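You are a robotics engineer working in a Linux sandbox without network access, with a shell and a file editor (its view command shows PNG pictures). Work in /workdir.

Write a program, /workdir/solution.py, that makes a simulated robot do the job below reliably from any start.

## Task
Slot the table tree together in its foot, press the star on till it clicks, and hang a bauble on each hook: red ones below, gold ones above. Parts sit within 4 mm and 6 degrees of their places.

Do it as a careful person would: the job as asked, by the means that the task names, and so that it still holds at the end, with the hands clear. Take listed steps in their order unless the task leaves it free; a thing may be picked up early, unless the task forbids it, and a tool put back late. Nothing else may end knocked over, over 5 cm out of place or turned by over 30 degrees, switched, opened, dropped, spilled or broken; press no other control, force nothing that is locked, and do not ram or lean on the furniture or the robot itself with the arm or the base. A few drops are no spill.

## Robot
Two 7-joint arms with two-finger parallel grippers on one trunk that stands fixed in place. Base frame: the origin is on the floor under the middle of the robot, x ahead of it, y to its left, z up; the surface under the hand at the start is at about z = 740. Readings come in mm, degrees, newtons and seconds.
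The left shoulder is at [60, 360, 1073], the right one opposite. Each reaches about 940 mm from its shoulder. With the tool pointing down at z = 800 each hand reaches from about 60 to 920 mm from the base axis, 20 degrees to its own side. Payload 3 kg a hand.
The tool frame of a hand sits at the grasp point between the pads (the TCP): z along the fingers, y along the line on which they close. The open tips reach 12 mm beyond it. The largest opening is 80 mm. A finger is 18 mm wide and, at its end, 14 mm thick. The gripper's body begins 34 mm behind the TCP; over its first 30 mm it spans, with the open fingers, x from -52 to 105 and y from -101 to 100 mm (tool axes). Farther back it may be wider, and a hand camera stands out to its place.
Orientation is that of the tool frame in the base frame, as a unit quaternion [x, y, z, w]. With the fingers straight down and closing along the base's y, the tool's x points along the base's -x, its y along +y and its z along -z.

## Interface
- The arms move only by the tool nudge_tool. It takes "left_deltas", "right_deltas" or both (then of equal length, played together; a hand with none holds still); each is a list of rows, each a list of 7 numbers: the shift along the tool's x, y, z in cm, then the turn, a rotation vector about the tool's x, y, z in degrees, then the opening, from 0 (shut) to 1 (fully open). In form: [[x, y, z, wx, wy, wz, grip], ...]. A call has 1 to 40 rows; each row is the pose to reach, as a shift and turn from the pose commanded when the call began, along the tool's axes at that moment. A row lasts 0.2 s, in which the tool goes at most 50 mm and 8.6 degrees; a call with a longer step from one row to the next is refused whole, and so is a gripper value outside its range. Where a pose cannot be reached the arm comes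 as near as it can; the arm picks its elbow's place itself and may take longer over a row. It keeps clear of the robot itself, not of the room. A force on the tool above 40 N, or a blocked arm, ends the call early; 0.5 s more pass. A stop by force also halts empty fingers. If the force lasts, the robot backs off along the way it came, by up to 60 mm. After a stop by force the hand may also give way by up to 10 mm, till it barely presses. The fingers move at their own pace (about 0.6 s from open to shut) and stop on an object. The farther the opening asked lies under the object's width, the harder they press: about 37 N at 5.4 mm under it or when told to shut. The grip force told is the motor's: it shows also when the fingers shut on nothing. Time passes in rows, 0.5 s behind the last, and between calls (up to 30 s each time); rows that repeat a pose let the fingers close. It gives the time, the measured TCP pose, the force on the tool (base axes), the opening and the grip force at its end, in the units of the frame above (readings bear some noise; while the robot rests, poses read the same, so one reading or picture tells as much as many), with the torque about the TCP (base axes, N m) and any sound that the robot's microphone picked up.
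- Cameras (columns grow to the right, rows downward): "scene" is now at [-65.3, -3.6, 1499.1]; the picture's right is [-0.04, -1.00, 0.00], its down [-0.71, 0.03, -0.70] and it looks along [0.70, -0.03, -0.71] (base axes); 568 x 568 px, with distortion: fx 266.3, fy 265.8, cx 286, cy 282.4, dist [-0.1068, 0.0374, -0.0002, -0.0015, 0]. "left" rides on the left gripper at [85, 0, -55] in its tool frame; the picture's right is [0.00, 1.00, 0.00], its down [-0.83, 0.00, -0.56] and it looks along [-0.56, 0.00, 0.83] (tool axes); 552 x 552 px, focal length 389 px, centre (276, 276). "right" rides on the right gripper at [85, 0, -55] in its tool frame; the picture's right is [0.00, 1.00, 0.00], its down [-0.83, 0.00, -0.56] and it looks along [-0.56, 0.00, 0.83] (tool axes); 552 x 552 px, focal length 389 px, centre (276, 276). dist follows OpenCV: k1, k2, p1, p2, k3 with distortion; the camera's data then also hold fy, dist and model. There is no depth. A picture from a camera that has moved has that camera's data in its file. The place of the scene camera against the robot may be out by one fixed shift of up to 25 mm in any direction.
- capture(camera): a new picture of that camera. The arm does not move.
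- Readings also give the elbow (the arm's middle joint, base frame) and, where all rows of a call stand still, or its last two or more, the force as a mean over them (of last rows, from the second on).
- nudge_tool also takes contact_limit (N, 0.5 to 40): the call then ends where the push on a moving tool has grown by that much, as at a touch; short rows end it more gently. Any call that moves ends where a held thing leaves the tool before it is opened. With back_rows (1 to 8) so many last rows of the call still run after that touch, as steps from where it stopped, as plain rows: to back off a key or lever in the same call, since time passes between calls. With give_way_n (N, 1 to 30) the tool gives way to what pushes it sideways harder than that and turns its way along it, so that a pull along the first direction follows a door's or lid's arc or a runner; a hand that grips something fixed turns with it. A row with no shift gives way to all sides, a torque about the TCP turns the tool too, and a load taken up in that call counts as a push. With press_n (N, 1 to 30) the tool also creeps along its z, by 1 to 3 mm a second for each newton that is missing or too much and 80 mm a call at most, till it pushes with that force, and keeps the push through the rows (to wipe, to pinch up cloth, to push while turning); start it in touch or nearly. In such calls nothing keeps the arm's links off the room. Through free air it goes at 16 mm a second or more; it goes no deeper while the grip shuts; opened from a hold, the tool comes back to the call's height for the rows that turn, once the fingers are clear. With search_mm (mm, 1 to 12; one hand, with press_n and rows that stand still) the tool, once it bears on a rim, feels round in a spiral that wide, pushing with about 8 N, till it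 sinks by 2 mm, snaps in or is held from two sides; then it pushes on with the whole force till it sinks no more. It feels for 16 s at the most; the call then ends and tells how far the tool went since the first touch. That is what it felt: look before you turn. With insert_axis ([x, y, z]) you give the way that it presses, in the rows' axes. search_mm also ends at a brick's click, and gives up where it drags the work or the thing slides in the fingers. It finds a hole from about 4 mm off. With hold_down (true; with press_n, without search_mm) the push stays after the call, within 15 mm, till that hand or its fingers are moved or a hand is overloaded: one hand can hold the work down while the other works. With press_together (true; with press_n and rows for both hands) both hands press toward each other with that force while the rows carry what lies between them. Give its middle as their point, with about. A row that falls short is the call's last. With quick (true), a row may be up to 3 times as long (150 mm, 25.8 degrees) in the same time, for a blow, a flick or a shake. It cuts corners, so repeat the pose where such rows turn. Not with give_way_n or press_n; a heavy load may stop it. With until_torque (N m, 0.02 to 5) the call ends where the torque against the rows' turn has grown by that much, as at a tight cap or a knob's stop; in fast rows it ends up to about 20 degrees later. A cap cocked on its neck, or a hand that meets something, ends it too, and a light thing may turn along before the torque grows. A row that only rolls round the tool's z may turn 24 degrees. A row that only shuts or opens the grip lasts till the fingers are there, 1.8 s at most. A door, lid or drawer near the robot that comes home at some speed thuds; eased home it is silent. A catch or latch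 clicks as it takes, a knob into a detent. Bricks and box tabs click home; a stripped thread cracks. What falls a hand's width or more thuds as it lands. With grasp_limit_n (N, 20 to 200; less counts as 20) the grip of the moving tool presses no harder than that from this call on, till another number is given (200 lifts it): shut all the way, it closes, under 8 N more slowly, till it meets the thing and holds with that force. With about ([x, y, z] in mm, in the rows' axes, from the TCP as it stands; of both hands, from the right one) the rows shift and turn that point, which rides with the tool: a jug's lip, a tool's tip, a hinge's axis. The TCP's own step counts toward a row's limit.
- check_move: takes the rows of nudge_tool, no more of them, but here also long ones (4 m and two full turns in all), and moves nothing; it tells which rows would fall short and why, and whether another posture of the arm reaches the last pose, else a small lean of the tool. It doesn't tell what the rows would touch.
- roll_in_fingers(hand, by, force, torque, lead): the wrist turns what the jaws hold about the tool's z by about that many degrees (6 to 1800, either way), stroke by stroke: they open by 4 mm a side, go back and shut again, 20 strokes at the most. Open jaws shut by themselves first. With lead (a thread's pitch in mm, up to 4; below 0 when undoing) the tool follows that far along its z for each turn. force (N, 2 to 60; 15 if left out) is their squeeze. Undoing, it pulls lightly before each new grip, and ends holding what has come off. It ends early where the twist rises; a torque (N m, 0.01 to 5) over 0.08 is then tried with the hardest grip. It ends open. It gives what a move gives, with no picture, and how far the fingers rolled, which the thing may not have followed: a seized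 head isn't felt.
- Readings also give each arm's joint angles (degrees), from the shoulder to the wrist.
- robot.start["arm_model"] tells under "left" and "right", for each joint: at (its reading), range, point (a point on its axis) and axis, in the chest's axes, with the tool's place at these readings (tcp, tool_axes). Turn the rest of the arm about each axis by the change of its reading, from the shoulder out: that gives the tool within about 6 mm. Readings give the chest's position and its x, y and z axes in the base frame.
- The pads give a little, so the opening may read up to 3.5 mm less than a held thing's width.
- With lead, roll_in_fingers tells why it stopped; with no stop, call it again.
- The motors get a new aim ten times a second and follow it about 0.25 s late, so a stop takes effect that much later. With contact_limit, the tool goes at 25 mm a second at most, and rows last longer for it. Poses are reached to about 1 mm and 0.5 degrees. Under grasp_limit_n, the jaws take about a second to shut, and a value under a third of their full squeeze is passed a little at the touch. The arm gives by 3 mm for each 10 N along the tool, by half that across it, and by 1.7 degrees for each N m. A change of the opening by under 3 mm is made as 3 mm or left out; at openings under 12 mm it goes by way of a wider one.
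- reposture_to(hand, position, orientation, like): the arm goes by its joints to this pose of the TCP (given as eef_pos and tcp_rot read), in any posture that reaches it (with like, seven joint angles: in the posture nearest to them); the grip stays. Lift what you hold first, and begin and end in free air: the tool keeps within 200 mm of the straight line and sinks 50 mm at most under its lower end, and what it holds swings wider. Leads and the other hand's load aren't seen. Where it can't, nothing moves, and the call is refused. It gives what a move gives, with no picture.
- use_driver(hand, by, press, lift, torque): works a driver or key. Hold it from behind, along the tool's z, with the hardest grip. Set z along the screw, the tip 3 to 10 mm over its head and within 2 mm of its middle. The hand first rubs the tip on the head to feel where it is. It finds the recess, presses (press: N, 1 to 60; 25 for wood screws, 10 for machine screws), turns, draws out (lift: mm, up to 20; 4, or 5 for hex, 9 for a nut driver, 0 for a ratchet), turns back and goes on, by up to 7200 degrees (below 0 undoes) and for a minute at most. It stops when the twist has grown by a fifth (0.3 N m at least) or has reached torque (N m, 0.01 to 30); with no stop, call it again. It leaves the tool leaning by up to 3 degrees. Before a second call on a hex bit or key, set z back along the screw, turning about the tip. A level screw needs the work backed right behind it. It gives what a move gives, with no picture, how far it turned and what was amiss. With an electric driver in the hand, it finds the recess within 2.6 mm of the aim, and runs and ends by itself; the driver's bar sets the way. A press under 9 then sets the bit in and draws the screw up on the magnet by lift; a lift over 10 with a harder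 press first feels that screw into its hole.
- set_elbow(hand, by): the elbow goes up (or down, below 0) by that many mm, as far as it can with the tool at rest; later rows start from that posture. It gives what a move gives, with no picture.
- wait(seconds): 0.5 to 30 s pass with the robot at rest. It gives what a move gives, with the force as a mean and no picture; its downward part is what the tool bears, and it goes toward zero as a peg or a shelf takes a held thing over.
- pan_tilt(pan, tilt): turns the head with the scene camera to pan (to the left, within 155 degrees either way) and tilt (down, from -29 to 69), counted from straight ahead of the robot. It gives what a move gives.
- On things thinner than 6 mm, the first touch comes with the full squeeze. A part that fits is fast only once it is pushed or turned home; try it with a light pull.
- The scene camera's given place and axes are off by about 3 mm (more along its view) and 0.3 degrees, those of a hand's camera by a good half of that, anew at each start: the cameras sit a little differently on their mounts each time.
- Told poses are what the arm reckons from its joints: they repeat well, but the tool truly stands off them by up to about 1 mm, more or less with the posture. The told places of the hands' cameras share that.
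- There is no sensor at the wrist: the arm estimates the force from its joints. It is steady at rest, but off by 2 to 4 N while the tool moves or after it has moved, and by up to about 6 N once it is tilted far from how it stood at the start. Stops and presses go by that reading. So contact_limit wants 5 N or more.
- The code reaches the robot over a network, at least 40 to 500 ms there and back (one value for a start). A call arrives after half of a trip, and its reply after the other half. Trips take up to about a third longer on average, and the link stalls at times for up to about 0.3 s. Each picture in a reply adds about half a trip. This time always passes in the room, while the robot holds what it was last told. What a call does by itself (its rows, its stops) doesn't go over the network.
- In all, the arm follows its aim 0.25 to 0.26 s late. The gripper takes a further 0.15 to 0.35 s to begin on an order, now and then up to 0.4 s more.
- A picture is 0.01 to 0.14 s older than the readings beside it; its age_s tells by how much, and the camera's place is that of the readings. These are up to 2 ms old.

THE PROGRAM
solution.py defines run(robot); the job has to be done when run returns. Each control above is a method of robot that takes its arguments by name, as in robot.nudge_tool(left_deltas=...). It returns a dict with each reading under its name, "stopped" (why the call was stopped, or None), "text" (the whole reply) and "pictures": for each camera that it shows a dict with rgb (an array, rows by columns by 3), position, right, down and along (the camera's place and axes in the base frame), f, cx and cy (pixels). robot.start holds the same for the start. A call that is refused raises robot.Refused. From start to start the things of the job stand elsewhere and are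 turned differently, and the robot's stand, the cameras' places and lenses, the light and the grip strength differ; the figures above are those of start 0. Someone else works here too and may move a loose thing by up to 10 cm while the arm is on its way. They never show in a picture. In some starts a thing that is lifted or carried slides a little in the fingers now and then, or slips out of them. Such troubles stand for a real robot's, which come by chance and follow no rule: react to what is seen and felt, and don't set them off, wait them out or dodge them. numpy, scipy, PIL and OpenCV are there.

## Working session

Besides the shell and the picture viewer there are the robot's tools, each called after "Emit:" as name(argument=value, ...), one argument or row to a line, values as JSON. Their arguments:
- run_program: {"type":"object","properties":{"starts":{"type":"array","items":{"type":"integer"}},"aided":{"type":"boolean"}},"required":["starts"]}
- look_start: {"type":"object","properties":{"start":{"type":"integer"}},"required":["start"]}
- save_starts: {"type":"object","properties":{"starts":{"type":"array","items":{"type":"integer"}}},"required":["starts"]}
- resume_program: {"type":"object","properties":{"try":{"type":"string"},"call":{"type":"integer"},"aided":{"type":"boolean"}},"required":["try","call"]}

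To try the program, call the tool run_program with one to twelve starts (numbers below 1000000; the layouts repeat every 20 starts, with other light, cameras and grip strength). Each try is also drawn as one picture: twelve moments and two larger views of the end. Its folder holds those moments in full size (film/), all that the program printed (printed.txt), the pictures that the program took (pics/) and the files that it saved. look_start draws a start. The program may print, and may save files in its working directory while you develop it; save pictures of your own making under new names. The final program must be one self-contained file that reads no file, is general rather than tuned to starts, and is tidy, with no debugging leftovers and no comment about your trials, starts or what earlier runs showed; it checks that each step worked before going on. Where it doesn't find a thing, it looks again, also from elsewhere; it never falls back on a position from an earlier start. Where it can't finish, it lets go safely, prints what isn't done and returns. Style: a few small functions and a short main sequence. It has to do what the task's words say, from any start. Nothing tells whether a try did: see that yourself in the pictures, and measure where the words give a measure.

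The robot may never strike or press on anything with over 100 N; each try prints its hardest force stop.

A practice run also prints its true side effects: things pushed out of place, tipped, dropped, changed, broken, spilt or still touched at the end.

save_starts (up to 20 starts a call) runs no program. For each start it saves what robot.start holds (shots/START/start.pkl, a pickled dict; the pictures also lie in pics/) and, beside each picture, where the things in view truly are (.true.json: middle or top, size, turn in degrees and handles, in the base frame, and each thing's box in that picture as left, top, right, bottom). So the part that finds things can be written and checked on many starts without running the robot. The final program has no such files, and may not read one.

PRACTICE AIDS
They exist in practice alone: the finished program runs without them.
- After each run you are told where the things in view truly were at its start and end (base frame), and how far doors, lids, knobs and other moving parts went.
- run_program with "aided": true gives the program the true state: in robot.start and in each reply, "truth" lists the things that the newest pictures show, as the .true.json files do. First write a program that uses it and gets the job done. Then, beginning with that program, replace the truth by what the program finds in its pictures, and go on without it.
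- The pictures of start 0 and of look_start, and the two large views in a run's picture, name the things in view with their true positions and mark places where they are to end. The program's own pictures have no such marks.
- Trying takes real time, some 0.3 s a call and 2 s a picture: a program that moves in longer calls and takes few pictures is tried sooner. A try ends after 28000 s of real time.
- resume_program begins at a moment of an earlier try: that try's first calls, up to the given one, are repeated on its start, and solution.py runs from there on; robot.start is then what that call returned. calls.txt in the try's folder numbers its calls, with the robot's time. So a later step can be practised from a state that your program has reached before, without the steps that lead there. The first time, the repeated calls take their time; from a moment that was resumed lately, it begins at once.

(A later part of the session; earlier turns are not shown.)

```bash
cd /workdir && cat src/d_g_stand.py src/e_tree.py src/f_star.py
```

```text
# ---------------------------------------------------------------- standing up what has fallen

DISC = np.array([radius * heading(angle) for radius in (10, 25, 40) for angle in range(0, 360, 20)])
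FINGERTIP_SIDES = [(0, 9), (180, 9), (90, 14), (-90, 14)]


def edge_grasps(relief, thing, height, width):
    """Grasps across a lying sheet, on its edges at this height, with the fingertips just clear of what it lies on."""
    grasps = []
    for side, lean in itertools.product((90, -90), range(-135, 136, 5)):
        T = thing @ tool(height * Z, side, lean) @ pose(-5 * Z)
        low = min(map(relief.below, fingers(T, width + 16)))
        if low > -9:
            grasps.append(inverse(thing) @ shifted(T, max(0.5 - low, 0) * Z))
    return sorted(grasps, key=lambda grasp: (thing @ grasp)[2, 2])


def push_aside(job, relief, bulk):
    """Pushes a thing that is hemmed in a little way into the open, with the shut fingertips."""
    def crowding(way):
        around = middle * (1, 1, 0) + 30 * heading(way) + (points[:, 2].min() + 6) * Z + DISC
        return np.mean(relief.over(around) < 0) - 0.15 * heading(way) @ unit(inland - middle)

    arm, middle, points = job.right, bulk[0].mean(axis=0), np.vstack(bulk)
    inland = place_of(job.foot) + 165 * heading(148)
    ways = sorted(range(0, 360, 15), key=crowding)
    for way, aside, (turn, reach) in itertools.product(ways, (0, 7, -7), FINGERTIP_SIDES):
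        behind, line = np.max((middle - points) @ heading(way)), middle + aside * heading(way + 90)
        start, there, end = (tool(line + (ahead - reach) * heading(way), way + turn, 0)
                             for ahead in (-behind - 4, 0, 14))
        rise = 1.5 - min(relief.room(start, 0), relief.room(there, 0))
        start, end = shifted(start, rise * Z), shifted(end, rise * Z)
        if rise < 18 and arm.fits(relief, start, 0) and arm.can_reach(start, end):
            arm.opening = 0
            arm.travel(shifted(start, 50 * Z), then=[start, end])
            if not arm.push(start, step=5, stay=1, contact_limit=8):
                arm.push(end, step=2, contact_limit=8)
            return arm.move(shifted(arm.pose, 50 * Z), step=15)
    raise Trouble('the hand has no room to pick it up')


def stand_up(job, relief, thing, shapes, width, plans):
    """Sets a fallen thing down anew, and tells about where. A plan is a grasp, its opening and the poses to go to."""
    arm = job.right
    for grasp, opening, goals in plans:
        if not arm.fits(relief, thing @ grasp, opening):
            continue
        goals = sorted((T for T in goals if arm.fits(relief, T @ grasp, width + 16)),
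                       key=lambda T: abs(arm.roll(T @ grasp)) - arm.slack(T @ grasp) / 10)
        for goal in goals[:6] if goals and arm.can_reach(thing @ grasp) else []:
            if arm.can_reach(goal @ grasp):
                arm.take(thing, shapes, inverse(thing) @ shifted(thing @ grasp, -1.5 * Z), opening, width)
                arm.lift()
                arm.set_down(goal)
                return goal
    push_aside(job, relief, bulk_of(shapes, thing))
    return thing


# ---------------------------------------------------------------- slotting the halves together

def crown_grasp(lean, back=0):
    """Grasp on the faces of a half's crown, beside its middle, where the other half leaves room for the fingers."""
    return tool((17 + lean / 13, 0, 181 - lean / 5), 180, lean) @ pose(-back * Z)


CROWN_GRASPS = [crown_grasp(lean) for lean in (30, 45, 15)]
PINCH_SPOTS = [(19, 175), (30, 135), (42, 80), (13, 14), (48, 130), (62, 71)]
BARS = [(pose(48 * Z), 44)] + [(pose((side * x, 0, z), 90 * Y), 7)
                               for x, z in ((69, 69.5), (54, 129.5)) for side in (1, -1)]
MEETING_PLACE, STEP_BACK = (500, 100, 1090), pose(-130 * Z)
DRAG_GRASPS = [(tool((0, -6.5, 52), 90, 50), 80, 44), (crown_grasp(45, 6), 32, 5), (crown_grasp(30, 4), 32, 5)]
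RACK_OUTLINE = np.array([(x, y, 0) for x in np.linspace(-105, 105, 11) for y in np.linspace(-85, 85, 9)]
                        + [(-16, -170, 0)])


def crown_slack(arm, half_pose):
    return max(arm.slack(half_pose @ grasp) for grasp in CROWN_GRASPS)


def rack_goal(arm, half, rack, home, foot):
    """The pose nearest to its home, clear of the foot, at which the rack has this half well within reach."""
    def room(T):
        return np.linalg.norm(carry(inverse(foot) @ T, RACK_OUTLINE)[:, :2], axis=1).min() - FOOT_HALF * np.sqrt(2)

    back = arm.facing(home) + 180
    moves = itertools.product(range(0, 200, 8), range(-20, 21, 10), range(-60, 61, 10))
    for far, turn, way in sorted(moves, key=lambda move: max(move[0], 1.7 * abs(move[1])) + 0.1 * move[0]):
        goal = shifted(home, far * heading(back + way)) @ pose(turn=turn * Z)
        if (crown_slack(arm, goal @ IN_RACK[half]) > 24
                and min(map(room, between(rack, [goal], 10, 5))) > min(12, room(rack) - 1)):
            return goal
    raise Trouble('there is no room to slide the rack within reach')


def slide_rack(arm, handle, goal):
    """Slides the rack to a goal by the two-hook half, which stands in it at the pose handle."""
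    for grasp, opening, width in DRAG_GRASPS:
        start, end = handle @ grasp, goal @ IN_RACK[TWO] @ grasp
        if arm.can_reach(start @ pose(-45 * Z), start, end):
            arm.take(handle, model(TWO), grasp, opening, width, then=[end], entry=-45 * start[:3, 2])
            try:
                return arm.move(shifted(end, (start[2, 3] - end[2, 3]) * Z), step=8, turn=2.5)
            finally:
                arm.let_go(opening)
    raise Trouble('the rack is out of reach')


def bring_within_reach(job, half):
    """Slides the rack, if need be, so that the half can be taken and the rack is left near its home."""
    for _ in range(3):
        poses = find_in_rack(job.left, IN_RACK if half is FOUR else {TWO: pose()}, job.near['rack'], job.foot)
        now = poses[TWO] @ inverse(IN_RACK[TWO])
        now = upright(place_of(now), yaw_of(now))
        job.rack, job.near['rack'] = now, [place_of(poses[TWO])]
        home = now if job.rack_home is None else job.rack_home
        far, angle = apart(home, now)
        if crown_slack(job.left, poses[half]) > 12 and (half is FOUR or (far < 44 and angle < 26)):
            return poses[half]
        job.rack_home, goal = home, rack_goal(job.left, half, now, home, job.foot)
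        slide_rack(job.left, poses[TWO], goal)
        job.near['rack'] = [place_of(goal)]
    raise Trouble('the rack does not follow the hand')


def pinches(half):
    """Grasps on the faces of a half, all round it."""
    grasps = [pose(turn=side * Z) @ tool((x, 0, z), 180, lean) @ pose(turn=flip * Z) for (x, z), lean, side, flip
              in itertools.product(PINCH_SPOTS, range(0, 181, 30), (0, 180), (0, 180))]
    return [grasp for grasp in grasps if half.covers(grasp) and gap(carry(grasp, HAND), half.points) > 11]


def meetings(giver, own, taker, grasps, limit=2):
    """Poses at which a half held in its own grasp can pass to one of these, each with that grasp: the easiest first."""
    def strain(arm, grasp):
        return np.maximum(arm.strain(poses @ grasp), arm.strain(poses @ grasp @ STEP_BACK))

    poses = random_poses(3000, MEETING_PLACE, (30, 30, 0)) @ pose(-110 * Z)
    given, plans = strain(giver, own), []
    for grasp in grasps:
        total = given + strain(taker, grasp)
        if total.min() < limit and gap(whole_hand(own), whole_hand(grasp)) > 22:
            plans += [(total[k], poses[k], grasp) for k in np.flatnonzero(total < limit)]
    return [plan[1:] for plan in sorted(plans, key=lambda plan: plan[0])]


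def relays(job, half, crowns):
    """Grasps of the right hand from which the left one gets at the crown with ease."""
    return [grasp for grasp in pinches(half) if len(meetings(job.right, grasp, job.left, crowns)) > 3 * len(crowns)]


def half_grasps(job, half, found, crowns):
    """Ways to take a half, each an arm, the half's pose, a grasp, its opening and its width: the easiest first."""
    def fits(arm, T, grasp, opening, _):
        peek = arm.peek(T @ grasp)
        face_shows = abs((inverse(T) @ peek @ CAMERA)[1, 3]) > 25
        return face_shows and arm.fits(relief, T @ grasp, opening) and outline.room(peek, opening) > 0

    def bother(arm, T, grasp, _, width):
        hand_overs, taker, after = (1, job.left, crowns) if arm is job.right else (2, job.right, seconds)
        return hand_overs + (width == 7) + 3 * (T @ grasp)[2, 2] + 60 / (1 + len(meetings(arm, grasp, taker, after)))

    relief, outline = job.relief(), Relief(rim_of(half, found))
    sides = [found, found @ pose(turn=180 * Z)] if half is FOUR else [found]
    sides.sort(key=lambda T: -T[:3, 0] @ heading(225))
    yield from (way for way in itertools.product([job.left], sides, crowns, [32], [5]) if fits(*way))
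    grasps = [(T, grasp, 32, 5) for T in sides for grasp in pinches(half)]
    grasps += [(T, bar @ grasp, width + 18, width) for T in sides for bar, width in BARS if half.covers(bar)
               for grasp in edge_grasps(relief, T @ bar, 0, width)[::3]]
    ways = [(arm, *grasp) for arm in (job.left, job.right) for grasp in grasps if fits(arm, *grasp)]
    seconds = relays(job, half, crowns)
    yield from sorted(ways, key=lambda way: bother(*way))


def take_half(job, half, crowns):
    """Lifts a half out of the rack, or from wherever it has fallen."""
    if half in job.lifted:
        found = find_half(job.left, half, job.standing(), [(place_of(job.rack) + place_of(job.foot)) / 2])
    else:
        found = bring_within_reach(job, half)
    rise = max(25, 10 - job.relief().below(carry(found, half.points)))
    for arm, T, grasp, opening, width in half_grasps(job, half, found, crowns):
        start = T @ grasp
        if arm is job.right:
            job.left.park()
        if arm.can_reach(start, shifted(start, rise * Z)):
            arm.take(T, model(half), grasp, opening, width, entry=-35 * start[:3, 2])
            job.lifted.append(half)
            arm.move(shifted(start, rise * Z), step=6)
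            return arm.move(arm.within_reach(shifted(start, max(rise, 160) * Z + 45 * heading(225))), step=25)
    raise Trouble('the hands do not get at the half')


def note_slip(arm, half, view):
    """Sees in a view of the other hand's camera how far the held half has slid and pivoted between the fingers."""
    guesses = [arm.pose @ pose((x, 0, z), turn * Y)
               for x in (0, -14, 14) for z in (0, 12, 24) for turn in range(-24, 25, 12)]
    seen, share, _ = max((fit([view], [(half, arm.held)], T, (4, 3, 4, 0.5, 4, 0.5), 10) for T in guesses),
                         key=lambda fitted: fitted[1])
    require(share > 0.4, 'the half does not show in the hand')
    slip = inverse(arm.pose) @ seen
    slide = place_of(slip) * (1, 0, 1)
    arm.held = pose(slide * (np.linalg.norm(slide) > 4), turn_of(slip) * Y) @ arm.held


def spare_place(job, arm):
    """A pose on the open table at which the hand can leave what it holds."""
    spot = place_of(job.foot) + 165 * heading(148)
    T = tool(spot, arm.facing(pose(spot)), 0)
    return shifted(T, (TABLE_Z - carry(T, arm.cargo())[:, 2].min()) * Z) @ arm.held


def hand_over(job, half, giver, taker, grasps):
    """Passes the held half to the other hand, which looks aslant at its free face and takes it in such a grasp."""
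    own = inverse(giver.held)
    giver.park()
    for T, grasp in meetings(giver, own, taker, grasps, limit=5)[:300]:
        slants = [grasp @ pose(turn=turn * X) @ STEP_BACK for turn in (30, -30)]
        slants = [T @ slant for slant in slants if slant[1, 2] * own[1, 2] < 0.1]
        ways = {giver: [T @ own, T @ own @ STEP_BACK],
                taker: [slants[taker.strain(slants).argmin()], T @ grasp @ STEP_BACK, T @ grasp]}
        if all(np.isfinite(arm.strain(arm.route(ways[arm][0])).max()) and arm.can_reach(*ways[arm])
               for arm in (job.right, job.left)):
            break
    else:
        giver.set_down(spare_place(job, giver))
        raise Trouble('the hands do not meet')
    giver.travel(T @ own, step=25, turn=6)
    require(giver.held is not None, 'the half has left the hand')
    taker.opening = 32
    taker.move(*taker.route(ways[taker][0]), stay=1, leeway=20)
    note_slip(giver, half, taker.look())
    T = giver.pose @ giver.held
    taker.move(T @ grasp @ STEP_BACK)
    taker.shut_on(T, giver.load, grasp, 5)
    taker.source = spare_place(job, taker)
    giver.let_go(giver.width + 24, away=-130 * giver.pose[:3, 2])
    giver.park()


def inspect_half(job, half):
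    """Holds the half up short of the foot, where the other hand's camera sees how it lies in the fingers."""
    left, right = job.left, job.right
    left.travel(tool(place_of(job.foot) + 130 * heading(150) + 400 * Z, -30, 15), step=25, turn=6)
    view = right.look_at(carry(left.pose @ left.held, 100 * Z), 340, 60, 5)
    right.park()
    note_slip(left, half, view)


def fetch_half(job, half):
    """Gets a half into the left hand by its crown, by way of the right hand if it is held otherwise."""
    def by_crown():
        return any(np.all(np.less(apart(inverse(left.held), grasp), (9, 14))) for grasp in crowns)

    left, right = job.left, job.right
    crowns = [grasp for grasp in CROWN_GRASPS if left.slack(job.foot @ IN_FOOT[half] @ grasp) > 8]
    require(crowns, 'the foot is out of reach')
    if left.held is None and right.held is None:
        take_half(job, half, crowns)
    for _ in range(3):
        if right.held is not None:
            hand_over(job, half, right, left, crowns)
        if by_crown():
            inspect_half(job, half)
            if by_crown():
                return
        hand_over(job, half, left, right, relays(job, half, crowns))
    raise Trouble('the half does not sit well in the hand')


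def lower_half(arm, held, seat, rims):
    """Lowers the held half to its seat and lets it go. At the height of each rim it feels for the way in."""
    def height():
        return (inverse(seat) @ arm.pose @ held)[2, 3]

    def sinks(goal, rim):
        require(not arm.push(shifted(goal, (rim + 7) * Z) @ inverse(held), step=5, stay=1, contact_limit=15),
                'the half jams')
        there = shifted(arm.pose, place_of(goal) - place_of(arm.pose @ held) + rim * Z)
        touched = arm.push(shifted(there, 5 * Z), shifted(there, -19 * Z), step=1.5, contact_limit=7)
        require(arm.held is not None and (touched or height() > -3), 'the half has not met the foot')
        return height() < rim - 9

    misses = [0 * X] + [side * miss for miss in (Y, 2 * X, 2 * Y, 4 * X, 4 * Y, 7 * X) for side in (1, -1)]
    try:
        for rim in rims:
            require(any(sinks(seat @ pose(miss), rim) for miss in misses), 'the half does not find its slot')
    except Trouble:
        arm.push(shifted(arm.pose, max(rims[0] + 10 - height(), 0) * Z), step=10)
        raise
    arm.let_go(32)


def reseat(arm, four):
    """Sets the four-hook half upright, which is cocked in the foot at this pose."""
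    for T, grasp in itertools.product((four, four @ pose(turn=180 * Z)), CROWN_GRASPS):
        start, end = T @ grasp, upright((*T[:2, 3], FOOT_Z), yaw_of(T)) @ grasp
        if arm.can_reach(start, end):
            arm.take(T, model(FOUR), grasp, 32, 5, entry=-35 * start[:3, 2])
            arm.push(end, step=1.5, turn=1, contact_limit=15)
            arm.let_go(32)
            return arm.park()


def sight_foot(job):
    """Looks past the held half whether the foot, or the four-hook half in it, still stands where it did."""
    view = job.left.look()
    if not job.tree:
        foot, share, _ = fit([view], FOOT_MODEL, job.foot, (3, 3, 0, 0, 0, 2), 4)
        if share < 0.6 or apart(foot, job.foot)[0] > 2.5 or apart(foot, job.foot)[1] > 2:
            job.set_foot(find_foot(job.left, [place_of(job.foot)]))
        return
    tree, share = fit_halves([view], job.tree)
    moved = carry(tree[FOUR], FOUR.points) - carry(job.tree[FOUR], FOUR.points)
    if share < 0.55 or np.linalg.norm(moved, axis=1).mean() > 2.5:
        job.tree = find_tree(job.left, job.tree)
    if not seated(job.tree):
        job.left.park()
        reseat(job.right, job.tree[FOUR])
        job.tree = find_tree(job.left, job.tree)
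        require(seated(job.tree), 'the four-hook half is cocked in the foot')
    four = job.tree[FOUR]
    job.foot = upright((*carry(four, 100 * Z)[:2], four[2, 3]), yaw_of(four))


def slot_half(job, half):
    """Slides a half down into the foot: the four-hook half by itself, and the two-hook half over that."""
    arm, rims = job.left, [FOOT_DEPTH] if half is FOUR else [TREE_TOP, TREE_TOP / 2, FOOT_DEPTH]
    fetch_half(job, half)
    held = arm.held
    sight_foot(job)
    seat = job.foot @ IN_FOOT[half]
    arm.travel(shifted(seat, (rims[0] + 30) * Z) @ inverse(held), then=[seat @ inverse(held)], step=25, turn=6)
    lower_half(arm, held, seat, rims)
    tree = find_tree(arm, {**job.tree, half: seat})
    require(seated(tree), 'the half is not home')
    job.tree = tree
    arm.untwist()
    arm.park()


# ---------------------------------------------------------------- pressing the star on

STAR_GRASP = tool(36 * Z, 0, 20)
STAR_MIDDLE, STAR_WIDTH = 34 * Z, 45.6


def star_plans(job, relief, star):
    """Ways to stand a lying star on the open table, or else to lay it there with its tip toward the robot."""
    spots = [upright(place_of(job.foot) + far * heading(way) + (TABLE_Z + 1 - FOOT_Z) * Z, 180)
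             for way in (135, 148) for far in (145, 165)]
    spots = [T for T in spots if relief.below(carry(T, 1.5 * DISC)) > 0]
    standing = [T @ pose(turn=yaw * Z) for T in spots for yaw in range(0, 360, 30)]
    lying = [T @ pose(6 * Z, 90 * Z) @ pose(turn=93 * X) @ pose(-STAR_MIDDLE, face * Z)
             for T in spots for face in (0, 180)]
    for grasp in sorted(edge_grasps(relief, star, 43, STAR_WIDTH), key=lambda grasp: grasp[2, 0] > 0):
        yield grasp, STAR_WIDTH + 16, standing
    for points in (0, 2, -2, 1, -1):
        turn = pose(STAR_MIDDLE, 72 * points * Y) @ pose(-STAR_MIDDLE)
        for grasp in edge_grasps(relief, star @ turn, 43, STAR_WIDTH):
            yield turn @ grasp, STAR_WIDTH + 16, lying


def take_star(job, top):
    """Lifts the star by its faces. If it has fallen over, it is first stood up."""
    arm, seat = job.right, job.board @ pose(STAR_SEAT)
    seats = [seat, shifted(top, 3 * Z)]
    for _ in range(6):
        star = find_star(arm, seats)
        if apart(star, seat)[0] > 10:
            job.loose = spot_baubles(two_views(arm, place_of(job.board), 320), [])
        star = star @ pose(turn=180 * round(wrap(45 - yaw_of(star)) / 180) * Z)
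        relief = job.relief(star @ pose(STAR_MIDDLE))
        for T in (star, star @ pose(turn=180 * Z)):
            if arm.fits(relief, T @ STAR_GRASP, 32):
                arm.take(T, STAR_MODEL, STAR_GRASP, 32, 8)
                return arm.lift()
        seats = [stand_up(job, relief, star, STAR_MODEL, STAR_WIDTH, star_plans(job, relief, star))]
    raise Trouble('the star does not stay standing')


def sight_peg(view, tree, star):
    """Where the tree's top lies from the star's socket in this view: true across the view, rough along it."""
    across = np.cross(Z, place_of(star) - place_of(view.pose))
    half = max(tree, key=lambda half: abs(across @ tree[half][:3, 0]))
    covers = [(other, T) for other, T in tree.items() if other is not half] + [(STAR, star)]
    seen, share, _ = fit([view], model(half), tree[half], (3, 3, 3, 0, 0, 0), 6, covers, FOOT_Z + 130)
    socket, socket_share, _ = fit([view], model(SOCKET), star, (3, 3, 3, 0, 0, 0), 5)
    require(min(share, socket_share) > 0.4, 'the star is not over the peg')
    return carry(seen, TREE_TOP * Z) - place_of(socket)


def line_up_star(job, top):
    """Sights the held star over the peg with both cameras. Gives the way from its socket to the tree's top."""
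    right, left, held = job.right, job.left, job.right.held
    for hover in (30, 20, 20, 20):
        right.move(shifted(top, (hover + 4) * Z) @ inverse(held), shifted(top, hover * Z) @ inverse(held), stay=1)
        own = right.look(at_load=True)
        side = left.look_at(place_of(top) + 20 * Z, 270, yaw_of(top) - 65, 15) if hover == 30 else left.look()
        star, share, _ = fit([side], STAR_MODEL, right.pose @ held, (4, 3, 4, 0, 5, 0), 8)
        require(share > 0.3, 'the star is not in the hand')
        tilt = turn_of(inverse(right.pose @ held) @ star)[1]
        rays = [place_of(top) - place_of(view.pose) for view in (own, side)]
        a, b = (unit(np.cross(Z, ray)) for ray in rays)
        c = unit(np.cross(rays[1], b))
        own_way, side_way = sight_peg(own, job.tree, right.pose @ held), sight_peg(side, job.tree, star)
        way = np.linalg.solve([a, b, c], [a @ own_way, b @ side_way, c @ side_way])
        if hover == 20 and np.hypot(*way[:2]) < 1.2 and abs(tilt) < 2:
            return way
        star = right.pose @ held @ pose(turn=tilt * (abs(tilt) > 1.5) * Y)
        held = right.held = inverse(right.pose) @ shifted(star, place_of(top) - way - place_of(star))
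    raise Trouble('the star does not line up with the peg')


def press_star(job):
    """Sets the star on the peg and presses it till it clicks."""
    arm = job.right
    arm.put_back()
    job.tree = find_tree(arm, job.tree)
    top = upright(carry(job.tree[TWO], TREE_TOP * Z), arm.facing(job.foot) - 40)
    take_star(job, top)
    arm.travel(shifted(top, 34 * Z) @ inverse(arm.held), then=[top @ inverse(arm.held)])
    arm.heard = ''
    for _ in range(4):
        way = line_up_star(job, top)
        seat = shifted(arm.pose, way)
        arm.push(shifted(seat, 16 * Z), shifted(seat, -2 * Z), step=1.5, contact_limit=6)
        require(arm.held is not None, 'the star has left the hand')
        if arm.pose[2, 3] - seat[2, 3] < 7:
            break
    else:
        raise Trouble('the star does not find the peg')
    down = (-arm.pose[2, :3]).tolist()
    for force in (15, 23, 30, 35):
        if 'snap' not in arm.heard:
            arm.push(arm.pose, stay=8, press_n=force, insert_axis=down)
    arm.push(arm.pose, stay=8, press_n=2, insert_axis=down)
    require('snap' in arm.heard, 'the star does not click')
    job.star = inverse(job.tree[TWO]) @ top
    arm.let_go(32)
    job.left.park()
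```

```bash
cd /workdir && cat src/g_baubles.py src/h_main.py; cat dev/log.py dev/main.py dev/res.sh dev/lg3.sh dev/lg4.sh
```

```text
# ---------------------------------------------------------------- hanging the baubles

RING_GRASP = tool(BALL_DROP * Z, 0, 40) @ pose(-6 * Z)
OVER_TIP, RELEASE = 6.5, (0, 0.5, 2)
EASED = (1 - np.cos(np.linspace(0, np.pi, 40))) / 2
BALL_LEANS = range(-40, 21, 10)
SIDES = {'far': (FOUR, 180), 'left': (TWO, 0), 'near': (FOUR, 0)}
HOOKS = list(itertools.product(SIDES, NOTCH))


def side_pose(tree, side):
    """The frame of the half that bears this side's hooks, with x toward them."""
    half, turn = SIDES[side]
    return tree[half] @ pose(turn=turn * Z)


def on_hook(side, colour, out=0, up=0):
    """The pose of a bauble that hangs in its notch, or so far out from there and above."""
    return side @ pose(NOTCH[colour] + (out, 0, up + 0.4 - RING_HOLE - BALL_DROP), 180 * Z)


def loose_baubles(job, colour):
    """The baubles on the board or near it, and if none of them has this colour, those where one turns up."""
    def spot(view):
        return next((T for kind, T in spot_baubles([view], job.hanging()) if kind == colour), None)

    baubles = spot_baubles(two_views(job.right, place_of(job.board), 320), job.hanging())
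    if colour not in dict(baubles):
        baubles.append((colour, seek(job.right, spot, [], colour + ' bauble')[0]))
    return baubles


def move_tree(job, angle, by=0 * X):
    """Takes the tree by the star, sets it upright, slides it by so much and turns it as far as the wrist allows.

    Where the turning hand needs the room, the tree also slides off the wall.
    """
    arm, leaning, base = job.right, job.tree[TWO] @ job.star, place_of(job.tree[FOUR])
    star = upright(place_of(leaning), yaw_of(leaning))
    way = (base + by - place_of(star)) * (1, 1, 0)
    for stroke, lean in itertools.product((angle, angle / 2, angle / 4), (0, 15, 30)):
        grasps = [tool(38 * Z, flip, lean) for flip in (0, 180)]
        grasp = min(grasps, key=lambda grasp: abs(wrap(arm.roll(star @ grasp) + stroke / 2)))
        arc = [shifted(star, share * way) @ pose(turn=share * stroke * Z) @ grasp for share in EASED]
        backs = np.minimum.accumulate([0] + [arm.wall_gap(T) - 1 for T in arc[1:]])
        arc = [shifted(T, back * WALL) for T, back in zip(arc, backs)]
        if arm.can_reach(*arc):
            arm.take(leaning, STAR_MODEL, inverse(leaning) @ arc[0], 32, 8, then=arc)
            start = arm.pose
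            try:
                arm.move(*arc[1:], turn=8.5)
            finally:
                turn = bearing(arm.pose[:3, 1]) - bearing(start[:3, 1])
                job.tree = job.after_move(turn, (place_of(arm.pose) - base) * (1, 1, 0)).tree
                arm.let_go(32)
            job.tree = find_tree(arm, job.tree)
            return
    raise Trouble('the star is out of reach')


def tree_moves(job):
    """Turns and slides that leave the tree near its place, within reach and clear of other things: the least first."""
    now, others = place_of(job.tree[FOUR]), Relief(job.low_things()[1:])
    places = [place_of(job.foot) + far * heading(way) for far in (20, 38) for way in range(0, 360, 45)]
    places = [p for p in places if others.below(p + 1.8 * DISC) > 0
              and job.right.slack(tool(p + (TREE_TOP + 38) * Z, job.right.facing(pose(p)), 0)) > 20]
    return [(angle, p - now) for p in [now, *places] for angle in (0, 15, -15, 30, -30, 45, -45, 60, -60)]


def bring_round(job, side):
    """Turns the tree till the hand gets at this side's hooks, past wall and loose baubles. Tells how many times."""
    def room(T):
        hands = [on_hook(T, colour, out) @ RING_GRASP for colour in NOTCH for out in (0, 20, 40)]
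        return min(min(relief.room(H, 32), job.right.wall_gap(H), job.right.slack(H) - 10) for H in hands)

    ahead, relief = job.right.facing(job.tree[FOUR]) + 180, Relief(job.low_things())
    for turns in range(4):
        now = side_pose(job.tree, side)
        if abs(wrap(yaw_of(now) - ahead)) < 45 and room(now) > 3:
            return turns
        liked = job.foot_yaw if side == 'near' else ahead
        ways = [ahead + turn for turn in range(-40, 41, 5)]
        way = min(ways, key=lambda way: (-min(room(upright(place_of(now), way)), 12), abs(wrap(way - liked))))
        move_tree(job, wrap(way - yaw_of(now) - 60) + 60)
    raise Trouble('the tree does not come round')


def ring_toward_hand(job, bauble):
    """The bauble's pose with the side of its ring toward the hand that the hand gets at, if there is one."""
    T = bauble @ pose(turn=180 * round(wrap(30 - yaw_of(bauble)) / 180) * Z)
    sides = [T, T @ pose(turn=180 * Z)] if tilt_of(T) > 15 else [T]
    return next((T for T in sides if job.right.fits(job.relief(bauble), T @ RING_GRASP, 34)), None)


def ball_grip(centre, yaw, lean):
    return tool(centre, yaw, lean) @ pose(-6 * Z)


def ball_grasps(bauble, board):
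    """Grasps round a bauble's ball, each with its lean, and an opening that lets the fingers past the ring."""
    for yaw, lean, aside in itertools.product(yaw_of(board) + np.arange(0, 360, 15), BALL_LEANS, (0, 4, -4)):
        grasp = inverse(bauble) @ ball_grip(place_of(bauble) + aside * heading(yaw), yaw, lean)
        x, y, z = carry(inverse(grasp) @ RING_PLACE, RING.bulk).T
        jut = np.max(np.abs(y) * (np.abs(x) < 13) * (z < 14))
        yield grasp, lean, np.clip(2 * jut + 18, 2 * BALL_RADIUS + 16, 80)


def stand_bauble(job, colour, bauble):
    """Sets a bauble in a free seat, as nearly upright as the hand can, or first moves the tree out of its way."""
    def ways_in(relief):
        return sum(job.right.fits(relief, bauble @ grasp, opening) for grasp, _, opening in grasps)

    def bother(grasp, lean, opening, end):
        tilt, off_centre = tilt_of(ball_grip(0 * Z, 0, end) @ inverse(grasp)), np.linalg.norm(carry(grasp, 6 * Z))
        twist = abs(wrap(bearing((bauble @ grasp)[:3, 1]) - job.right.facing(bauble) - 100))
        return tilt + np.hypot(lean, end) / 5 + 10 * (opening + off_centre) + max(twist - 100, 0)

    def plan(grasp, _, opening, end):
        turns = (ball_grip(0 * Z, way, end) @ inverse(grasp) for way in range(0, 360, 30))
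        return grasp, opening, (shifted(T, seat - place_of(T)) for T in turns for seat in seats)

    grasps, relief = list(ball_grasps(bauble, job.board)), job.relief(bauble)
    if not ways_in(relief):
        move = max(tree_moves(job), key=lambda move: min(ways_in(job.after_move(*move).relief(bauble)), 6))
        if move[0] or move[1].any():
            return move_tree(job, *move)
    seats = carry(job.board, np.vstack(list(SEATS.values())) + (SEAT_HEIGHT + 2) * Z)
    seats = [seat for seat in seats if relief.below(seat + DISC / 2) > 0]
    moves = sorted(((*way_in, end) for way_in in grasps for end in BALL_LEANS), key=lambda move: bother(*move))
    stand_up(job, relief, bauble, bauble_model(colour), 2 * BALL_RADIUS, itertools.starmap(plan, moves))


def take_bauble(job, side, colour):
    """Brings this side of the tree round, and lifts the bauble of this colour that the hand gets at best."""
    def bother(bauble):
        free, standing = ring_toward_hand(job, bauble) is not None, tilt_of(bauble) < 15
        return not free, standing != free, place_of(bauble) @ heading(30)

    arm = job.right
    for _ in range(8):
        job.loose = loose_baubles(job, colour)
        chosen = min((T for kind, T in job.loose if kind == colour), key=bother)
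        job.loose = [(kind, T) for kind, T in job.loose if T is not chosen]
        if ring_toward_hand(job, chosen) is not None:
            bring_round(job, side)
        height = LOW_Z if apart(chosen, job.board)[0] < 100 else None
        seen = spot_baubles(two_views(arm, carry(chosen, 8 * Z), 180, height), job.hanging())
        seen = sorted((T for kind, T in seen if kind == colour), key=lambda T: apart(T, chosen))
        require(seen and apart(seen[0], chosen)[0] < 50, 'the bauble is no longer where it was seen')
        bauble = ring_toward_hand(job, seen[0])
        if bauble is None:
            stand_bauble(job, colour, seen[0])
        elif not bring_round(job, side):
            arm.take(bauble, bauble_model(colour), RING_GRASP, 34, 20, height)
            return arm.lift()
    raise Trouble('the bauble does not stay standing')


def note_ring(arm):
    """Sees, against the tree, how far the held bauble's ring has slid and rolled in the fingers. Gives the view."""
    view, centred = arm.look(at_load=True), pose(-BALL_DROP * Z)
    require(arm.held is not None, 'the bauble has left the hand')
    ring = arm.pose @ arm.held @ inverse(centred)
    seen, share, _ = fit([view], RING_ON_GREEN, ring, (1, 2, 3, 10, 10, 0), 5)
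    require(share > 0.25, 'the bauble does not show in the hand')
    view.hide_thing(RING_ON_GREEN[1:], seen)
    slip = inverse(ring) @ seen
    arm.held = arm.held @ inverse(centred) @ pose(place_of(slip), turn_of(slip) * X) @ centred
    return view


def bring_to_hook(job, side, colour):
    """Brings the held bauble's ring before the tip of its hook, if the tree still stands where it did."""
    def grip(out, up):
        return on_hook(side_pose(job.tree, side), colour, out, up) @ inverse(arm.held)

    arm = job.right
    out, _, up = NOTCH['gold'] + (55, 0, 15) - NOTCH[colour]
    if arm.may_swing_at_wall(grip(out, up)):
        arm.untwist()
    require(arm.held is not None, 'the bauble has left the hand')
    arm.travel(grip(out, up), LOW_Z, then=[grip(18, OVER_TIP), grip(0, OVER_TIP), grip(0, 0), grip(70, 30)])
    along, across = (FOUR, TWO) if SIDES[side][0] is FOUR else (TWO, FOUR)
    half, share, _ = fit([note_ring(arm)], model(across), job.tree[across], (2, 2, 2, 0, 0, 0), 5,
                         [(along, job.tree[along])], FOOT_Z + 18)
    require(share > 0.3 and apart(half, job.tree[across])[0] < 3.5, 'the tree has moved')
    arm.move(grip(18, OVER_TIP), step=10)


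def seat_bauble(job, side, colour):
    """Passes the ring over the hook's tip and lets it go in the notch, right in the middle, or it would hang askew."""
    def grip(frame, up):
        require(arm.held is not None, 'the bauble has left the hand')
        return on_hook(frame, colour, 0, up) @ inverse(arm.held)

    arm, frame, notch = job.right, side_pose(job.tree, side), pose(NOTCH[colour])
    try:
        arm.move(grip(frame, OVER_TIP), step=4, stay=1)
        seen = fit([note_ring(arm)], NOTCH_MODEL, frame @ notch, (0, 2, 0, 0, 0, 0), 3)[0]
        goal = grip(seen @ pose(RELEASE) @ inverse(notch), 0)
        for _ in range(10):
            arm.move(goal, step=2, stay=1)
            if abs((inverse(goal) @ arm.pose)[1, 3]) < 0.25:
                break
    finally:
        arm.let_go(32, away=70 * frame[:3, 0] + 30 * Z)


def off_notch(views, tree, side, colour):
    """How far from its place a ball of this colour shows under its hook on this side, or None if none does."""
    place = on_hook(side_pose(tree, side), colour)
    seen, share, _ = fit(views, model(BALLS[colour]), place, (2, 3, 2, 0, 0, 0), 6, tree.items())
    return place_of(inverse(place) @ seen) if share > 0.22 and apart(seen, place)[0] < 10 else None


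def hang_bauble(job, side, colour):
    """Works till a bauble of this colour is seen to hang straight in the notch of its hook on this side."""
    arm = job.right
    arm.put_back()
    for askew in (2, 2, 2, 2.5, 4):
        job.tree = find_tree(arm, job.tree)
        off = off_notch(arm.views, job.tree, side, colour)
        if off is None:
            take_bauble(job, side, colour)
            bring_to_hook(job, side, colour)
            seat_bauble(job, side, colour)
        elif np.all(np.abs(off) < (3, askew, 1.6)):
            return job.hung.append((side, colour))
        elif not bring_round(job, side):
            bauble = on_hook(side_pose(job.tree, side), colour, -off[0], off[2])
            arm.take(bauble, bauble_model(colour), RING_GRASP, 34, 20, entry=-30 * bauble[:3, 0] + 10 * Z)
            arm.push(shifted(arm.pose, (OVER_TIP - off[2]) * Z), step=2)
            seat_bauble(job, side, colour)
    raise Trouble('the bauble does not hang straight on its hook')


def right_tree(job):
    """Sets the tree upright if it leans in its slots."""
    def leans():
        return max(map(tilt_of, job.tree.values())) > 1.2

    job.right.put_back()
    job.tree = find_tree(job.right, job.tree)
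    if leans():
        move_tree(job, 0)
        require(not leans(), 'the tree still leans')


def check_baubles(job):
    """Looks from the other side which hooks bear their baubles."""
    clear_hands(job)
    yaw = yaw_of(side_pose(job.tree, 'left')) + 180
    views = [job.left.look_at(carry(job.tree[FOUR], 80 * Z), 320, yaw + aside, 30) for aside in (-15, 15)]
    job.left.park()
    job.hung = [hook for hook in HOOKS if any(off_notch([view], job.tree, *hook) is not None for view in views)]


# ---------------------------------------------------------------- the job

TRIES = 6


class Job:
    """The two arms and what is known of the things on the table."""

    def __init__(self, robot):
        self.robot, self.left, self.right = robot, Arm(robot, 'left', self.relief), Arm(robot, 'right', self.relief)
        self.foot = self.foot_yaw = self.rack = self.rack_home = self.board = self.star = None
        self.near, self.tree, self.lifted, self.loose, self.hung = {}, {}, [], [], []
        self.upset = False

    def standing(self):
        """Poses of the halves in the foot, or before that of the one that waits in the rack."""
        return self.tree or ({} if self.rack is None else {TWO: self.rack @ IN_RACK[TWO]})

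    def bare(self):
        return [hook for hook in HOOKS if hook not in self.hung]

    def hanging(self):
        return [(colour, on_hook(side_pose(self.tree, side), colour)) for side, colour in self.hung]

    def low_things(self, but=None):
        """Sets of points round the foot, the rack, the board and the loose baubles but the one at this pose."""
        blocks = [(self.tree.get(FOUR, self.foot), FOOT_BLOCK), (self.rack, RACK_BLOCK),
                  (self.board, BOARD_BLOCK), (self.board, BOARD_PEG)]
        things = [carry(upright(place_of(T), yaw_of(T)), block) for T, block in blocks if T is not None]
        return things + [points for colour, T in self.loose if but is None or apart(T, but)[0] > 20
                         for points in bulk_of(bauble_model(colour), T)]

    def relief(self, but=None):
        things = self.low_things(but)
        for half, T in self.standing().items():
            things += rim_of(half, T)
        for colour, T in self.hanging():
            things += bulk_of(bauble_model(colour), T)
        return Relief(things if self.star is None else things + bulk_of(STAR_MODEL, self.tree[TWO] @ self.star))

    def after_move(self, angle, by):
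        """The job as it stands once the tree has turned by this angle and slid by so much."""
        later = copy.copy(self)
        later.tree = {half: shifted(turned(T, angle, place_of(self.tree[FOUR])), by) for half, T in self.tree.items()}
        return later

    def set_foot(self, foot):
        """Takes the slot for the four-hook half that lies most nearly along the wall, with x toward the robot."""
        self.foot_yaw = 225 + wrap(yaw_of(foot) - 225, 90)
        self.foot = upright(place_of(foot), self.foot_yaw)


def survey(job):
    """Sees roughly where things are, and calibrates both hand cameras on the foot."""
    clear_hands(job)
    picture = job.robot.capture(camera='scene')['pictures']['scene']
    foot, _ = spot_foot(View(picture))
    scene = View(picture, gains=1 if foot is None else white_balance([View(picture)], foot))
    greens = sorted(blobs(scene, 'green', RACK_Z + 105), key=lambda blob: -blob[1])
    reds = [p for p, area in blobs(scene, 'red', BALL_Z) if area < 1500 and p @ WALL < WALL_LIMIT[1][0]]
    job.near = {'foot': [] if foot is None else [place_of(foot)], 'rack': [p - 105 * Z for p, _ in greens[:1]],
                'board': [np.median(reds, axis=0)] if reds else []}
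    job.near['foot'] = [place_of(find_foot(job.right, job.near['foot']))]
    job.board, job.loose = find_board(job.right, job.near['board'])
    job.right.park()
    job.set_foot(find_foot(job.left, job.near['foot']))


def draw_back(job):
    """Takes both hands out of the work after a step has gone wrong."""
    reply = job.robot.wait(seconds=1)
    busy = [arm for arm in (job.left, job.right) if not arm.parked()]
    for arm in sorted(busy, key=lambda arm: arm.held is not None):
        arm.read(reply)
        if arm.held is None:
            arm.jaws(max(arm.opening, 34))
            if arm.push(arm.pose @ pose(-30 * Z), step=15):
                arm.push(shifted(arm.pose, -30 * WALL), step=15)
        arm.park()
    for arm in busy:
        arm.untwist()
        arm.park()


def succeeds(job, step, *details):
    """Carries out a step, afresh each time that it goes wrong. Tells whether it worked."""
    for _ in range(TRIES):
        try:
            if job.upset:
                draw_back(job)
            step(job, *details)
            job.upset = False
            return True
        except (Trouble, job.robot.Refused) as trouble:
            job.upset = True
            print(f'{step.__name__}: {trouble}')
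    return False


def decorate(job):
    """Hangs a bauble on each hook and looks the tree over, in further rounds while any hook is still bare."""
    for _ in range(3):
        if job.bare():
            for hook in job.bare():
                succeeds(job, hang_bauble, *hook)
            succeeds(job, right_tree)
            succeeds(job, check_baubles)


def clear_hands(job):
    for arm in (job.left, job.right):
        arm.put_back()
        arm.park()


def run(robot):
    job = Job(robot)
    steps = [('find the foot', survey), ('stand the four-hook half in the foot', slot_half, FOUR),
             ('slot the two-hook half in', slot_half, TWO), ('press the star on', press_star)]
    while steps and succeeds(job, *steps[0][1:]):
        steps.pop(0)
    if not steps:
        decorate(job)
    succeeds(job, clear_hands)
    left = [step[0] for step in steps] + [f'hang a {colour} bauble on the {side} side' for side, colour in job.bare()]
    print(f'Not done: {", ".join(left)}.' if left else 'The tree is done.')
np.set_printoptions(precision=1, suppress=True, linewidth=200)
def show(T):
    return f'{place_of(T)} yaw {yaw_of(T):.1f} tilt {turn_of(inverse(upright((0,0,0),yaw_of(T)))@T)[:2]}'
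class Spy:
    def __init__(s, robot):
        s.r, s.start, s.Refused, s.n, s.truth, s.verbose = robot, robot.start, robot.Refused, 0, {}, True
        s.note(robot.start)
    def note(s, r):
        s.t = r.get('time_s', getattr(s, '__dict__').get('t', 0))
        for t in r.get('truth') or []: s.truth[t['name']] = t
        s.last_truth = r.get('truth') or s.__dict__.get('last_truth', [])
    def __getattr__(s, name):
        f = getattr(s.r, name)
        def call(**kw):
            r = f(**kw); s.n += 1; s.note(r)
            if name == 'nudge_tool':
                d = 'left' if 'left_deltas' in kw else 'right'
                w = r[d + '_gripper_width']; o = s.__dict__.setdefault('grip', {})
                if kw[d + '_deltas'][-1][6] == 0 and d not in o: o[d] = (r['time_s'], r[d + '_eef_pos']); print(f'  #{s.n} GRIP {d} w={w} t={r["time_s"]} p={r[d + "_eef_pos"]}')
                if kw[d + '_deltas'][-1][6] > 0: o.pop(d, 0)
            if name == 'nudge_tool':
                d = 'left' if 'left_deltas' in kw else 'right'
                o = {k: v for k, v in kw.items() if 'deltas' not in k}
                extra = [l for l in r['text'].split('\n') if not l.startswith(('left', 'right', 'time_s', 'chest', 'head', 'stops so far'))]
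                if s.verbose or o or r['stopped'] or 'heard' in r['text']:
                    print(f"  #{s.n} t={r['time_s']} {d[0]} {len(kw[d+'_deltas'])} {o or ''} p={r[d+'_eef_pos']} F={r[d+'_force']} w={r[d+'_gripper_width']} q={[round(q) for q in r[d+'_joint angles']]} {' | '.join(extra)[:330]}")
            elif name == 'check_move' and 'every row is in reach' not in r['text']:
                print(f'  #{s.n} check', r['text'][:200].replace('\n', ' '))
            elif name == 'reposture_to': print(f'  #{s.n} reposture', kw['hand'], r['time_s'], r[kw['hand'] + '_joint angles'], r['stopped'])
            elif name == 'set_elbow': print(f'  #{s.n} elbow', kw['hand'], r['time_s'], [round(q) for q in r[kw['hand'] + '_joint angles']], r['stopped'])
            elif name == 'capture' and s.verbose: print(f'  #{s.n} capture', kw)
            return r
        return call
_init = View.__init__
def _keep(self, picture, *a, **k):
    _init(self, picture, *a, **k); self.rgb = np.asarray(picture['rgb'])
View.__init__ = _keep
def overlay(views, shapes, T, covers, floor, name):
    out = []
    for v in views:
        pts, nrm, edge = trace(v, shapes, T, 0.5, covers, floor)
        allp = np.concatenate([v.project(carry(T @ l, list(sh.edges(carry(inverse(T @ l), place_of(v.pose))))[0])).reshape(-1, 2) for sh, l in shapes] + [v.project(place_of(T))[None]])
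        lo, hi = np.maximum(allp.min(0) - 25, 0).astype(int), np.minimum(allp.max(0) + 25, 551).astype(int)
        if min(hi - lo) < 5: continue
        k = min(6, 480 / max(hi - lo)); im = v.rgb.copy(); im[v.blind > 0] //= 2
        im = cv2.resize(np.ascontiguousarray(im[lo[1]:hi[1], lo[0]:hi[0], ::-1]), None, fx=k, fy=k, interpolation=cv2.INTER_CUBIC)
        px = v.project(carry(T, pts))
        for p, m in zip(px, np.sum(px * nrm, 1) - edge):
            cv2.circle(im, tuple(int(c) for c in ((p - lo + 0.5) * k - 0.5).round()), 1, (255, 255, 0) if abs(m) < 1.2 else (255, 0, 255), -1)
        pad = np.zeros((484, im.shape[1] + 4, 3), np.uint8); pad[:im.shape[0], :im.shape[1]] = im[:484]; out.append(pad)
    if out: cv2.imwrite(name + '.jpg', np.hstack(out), [1, 88])
_fit, _count, _quiet, _shares = fit, [0], [0], []
def fit(views, shapes, guess, spread, reach, covers=(), floor=TABLE_Z, **kw):
    T, share, mount = _fit(views, shapes, guess, spread, reach, covers, floor, **kw)
    if _quiet[0]: return T, share, mount
    _count[0] += 1
    import sys
    print(f'  fit{_count[0]} {sys._getframe(1).f_code.co_name} {shapes[0][0].colour} n={len(views)} share={share:.2f} {show(T)}' + (f' mount {place_of(mount)} {turn_of(mount).round(2).tolist()}' if kw else ''))
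    if share < 0.6: overlay(views, shapes, T, covers, floor, f'fit{_count[0]}')
    return T, share, mount
def lit(T): return f'pose({place_of(T).round(2).tolist()}, {turn_of(T).round(3).tolist()})'
def _hush(f, tell):
    def g(*a, **k):
        _quiet[0] += 1
        try: r = f(*a, **k)
        finally: _quiet[0] -= 1
        print('  ' + f.__name__, tell(r)); return r
    return g
fit_halves = _hush(fit_halves, lambda r: f'{r[1]:.2f} ' + ' '.join(('four ' if h is FOUR else 'two ') + show(T) for h, T in r[0].items()))
spot_baubles = _hush(spot_baubles, lambda r: ' '.join(f'{c[0]}{place_of(T).round()}y{yaw_of(T):.0f}t{tilt_of(T):.0f}' for c, T in r))
_note = note_slip
def note_slip(arm, half, view):
    before, _quiet[0] = arm.held, _quiet[0] + 1
    try: _note(arm, half, view)
    finally: _quiet[0] -= 1
    fit([view], model(half), arm.pose @ arm.held, (3, 3, 3, 0, 0, 0), 4)
    D = arm.held @ inverse(before); print('  slip', arm.side, place_of(D), turn_of(D))
spot_anyhow = _hush(spot_anyhow, lambda r: f'{r[1]:.2f} {show(r[0])}')
_off = off_notch
def off_notch(views, tree, side, colour):
    r = _off(views, tree, side, colour); print('  OFF', side, colour, len(views), r); return r
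def hung_truth(job):
    rows = [t for t in job.robot.last_truth if t['name'] == 'hanging bauble' and t['centre'][2] > 785]
    four = [t for t in job.robot.last_truth if t['name'].startswith('four')]
    return four and ' '.join(f"[z{t['centre'][2]:.0f} r{np.hypot(*np.subtract(t['centre'], four[0]['centre'])[:2]):.0f} y{wrap(t['yaw'] - four[0]['yaw'], 90):.0f} t{t['tilt']}]" for t in rows)
_run, _succeeds = run, succeeds
import builtins, time, pickle
_log = open('log.txt', 'w')
NAMES = {FOUR: 'four', TWO: 'two'}
def print(*a):
    builtins.print(*a, file=_log, flush=True)
    t = ' '.join(map(str, a))
    if t.split(':')[0] in ('survey', 'slot_half', 'press_star', 'hang_bauble', 'clear_hands', 'check_baubles', 'right_tree', 'Not done', 'DROP') or t.startswith('The tree'): builtins.print(t[:110])
def save(job):
    d = {k: v for k, v in job.__dict__.items() if k not in ('robot', 'left', 'right')}
    for k in ('tree', 'racked'):
        if k in d: d[k] = {NAMES[h]: T for h, T in d[k].items()}
    d['lifted'] = [NAMES[h] for h in d['lifted']]
    d['gains'] = (job.left.gains, job.right.gains)
    d['mounts'] = (job.left.mount, job.right.mount)
    pickle.dump(d, open(f'state{job.robot.n}.pkl', 'wb'))
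def restore(job, path):
    d = pickle.load(open(path, 'rb'))
    job.left.mount, job.right.mount = d.pop('mounts')
    job.left.gains, job.right.gains = d.pop('gains', (1, 1))
    for k in ('tree', 'racked'):
        if d.get(k) is not None: d[k] = {FOUR if h in ('four', True) else TWO: T for h, T in d[k].items()}
    d['lifted'] = [FOUR if h == 'four' else TWO for h in d.get('lifted', [])]
    job.__dict__.update({k: v for k, v in d.items() if v is not None})
    for arm in (job.left, job.right): arm.opening = 80 if arm.width > 60 else 34
def succeeds(job, step, *d):
    print(f'== {step.__name__} {[NAMES.get(x, x) for x in d]} call {job.robot.n} t {job.robot.t}')
    print('  TRUE', hung_truth(job))
    save(job); job.robot.step = step.__name__
    return _succeeds(job, step, *d)
def run(robot):
    robot = Spy(robot); robot.verbose = True
    _run(robot)
#!/bin/bash
# res.sh RUN N 'steps python list' [extra files]
cat > /tmp/res.py <<EOT
def _run(robot):
    job = Job(robot); restore(job, '/workdir/runs/$1/state$2.pkl')
    for step in $3:
        if not succeeds(job, *step): builtins.print("FAILED", step[0].__name__); break
    succeeds(job, clear_hands)
EOT
cd /workdir; python build.py dev/log.py dev/main.py /tmp/res.py "${@:4}"
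#!/bin/bash
grep -v "capture\|inhand\|across\|sight_hook\|fit[0-9]* hangs\|elbow\|reposture\|hung .* 0.0$" /workdir/runs/$1/log.txt | sed -n "/${2:-==}/,\$p" | awk '/ check /{c++; next} c{print "  (" c " checks failed)"; c=0} !/^  #[0-9]+ t=/ || /stopped|heard/' | sed 's/F=[^]]*]//; s/ q=\[[^]]*\]//; s/stopped in row.*asked.*/touch/; s/the commanded pose.*//; s/fit_halves \([0-9.]*\) four \(\[[^]]*\]\) yaw \([-0-9.]*\).*/tree \1 \2 \3/; s/spot_baubles//; s/\.[0-9]\([] ,]\)/\1/g; s/  */ /g' | cut -c1-${3:-150}
#!/bin/bash
sed -n "/${2:-==}/,\$p" /workdir/runs/$1/log.txt | grep -v "capture\|fit[0-9]\|GRIP" | sed 's/F=[^]]*]//; s/hand would fall short: row [0-9, ]*//; s/(1 is at the shoulder)//; s/another posture.*/+/; s/the commanded pose.*//; s/hardest press of base.*//; s/\.[0-9]\([] ,]\)/\1/g; s/  */ /g' | cut -c1-170 | head -${3:-60}
```

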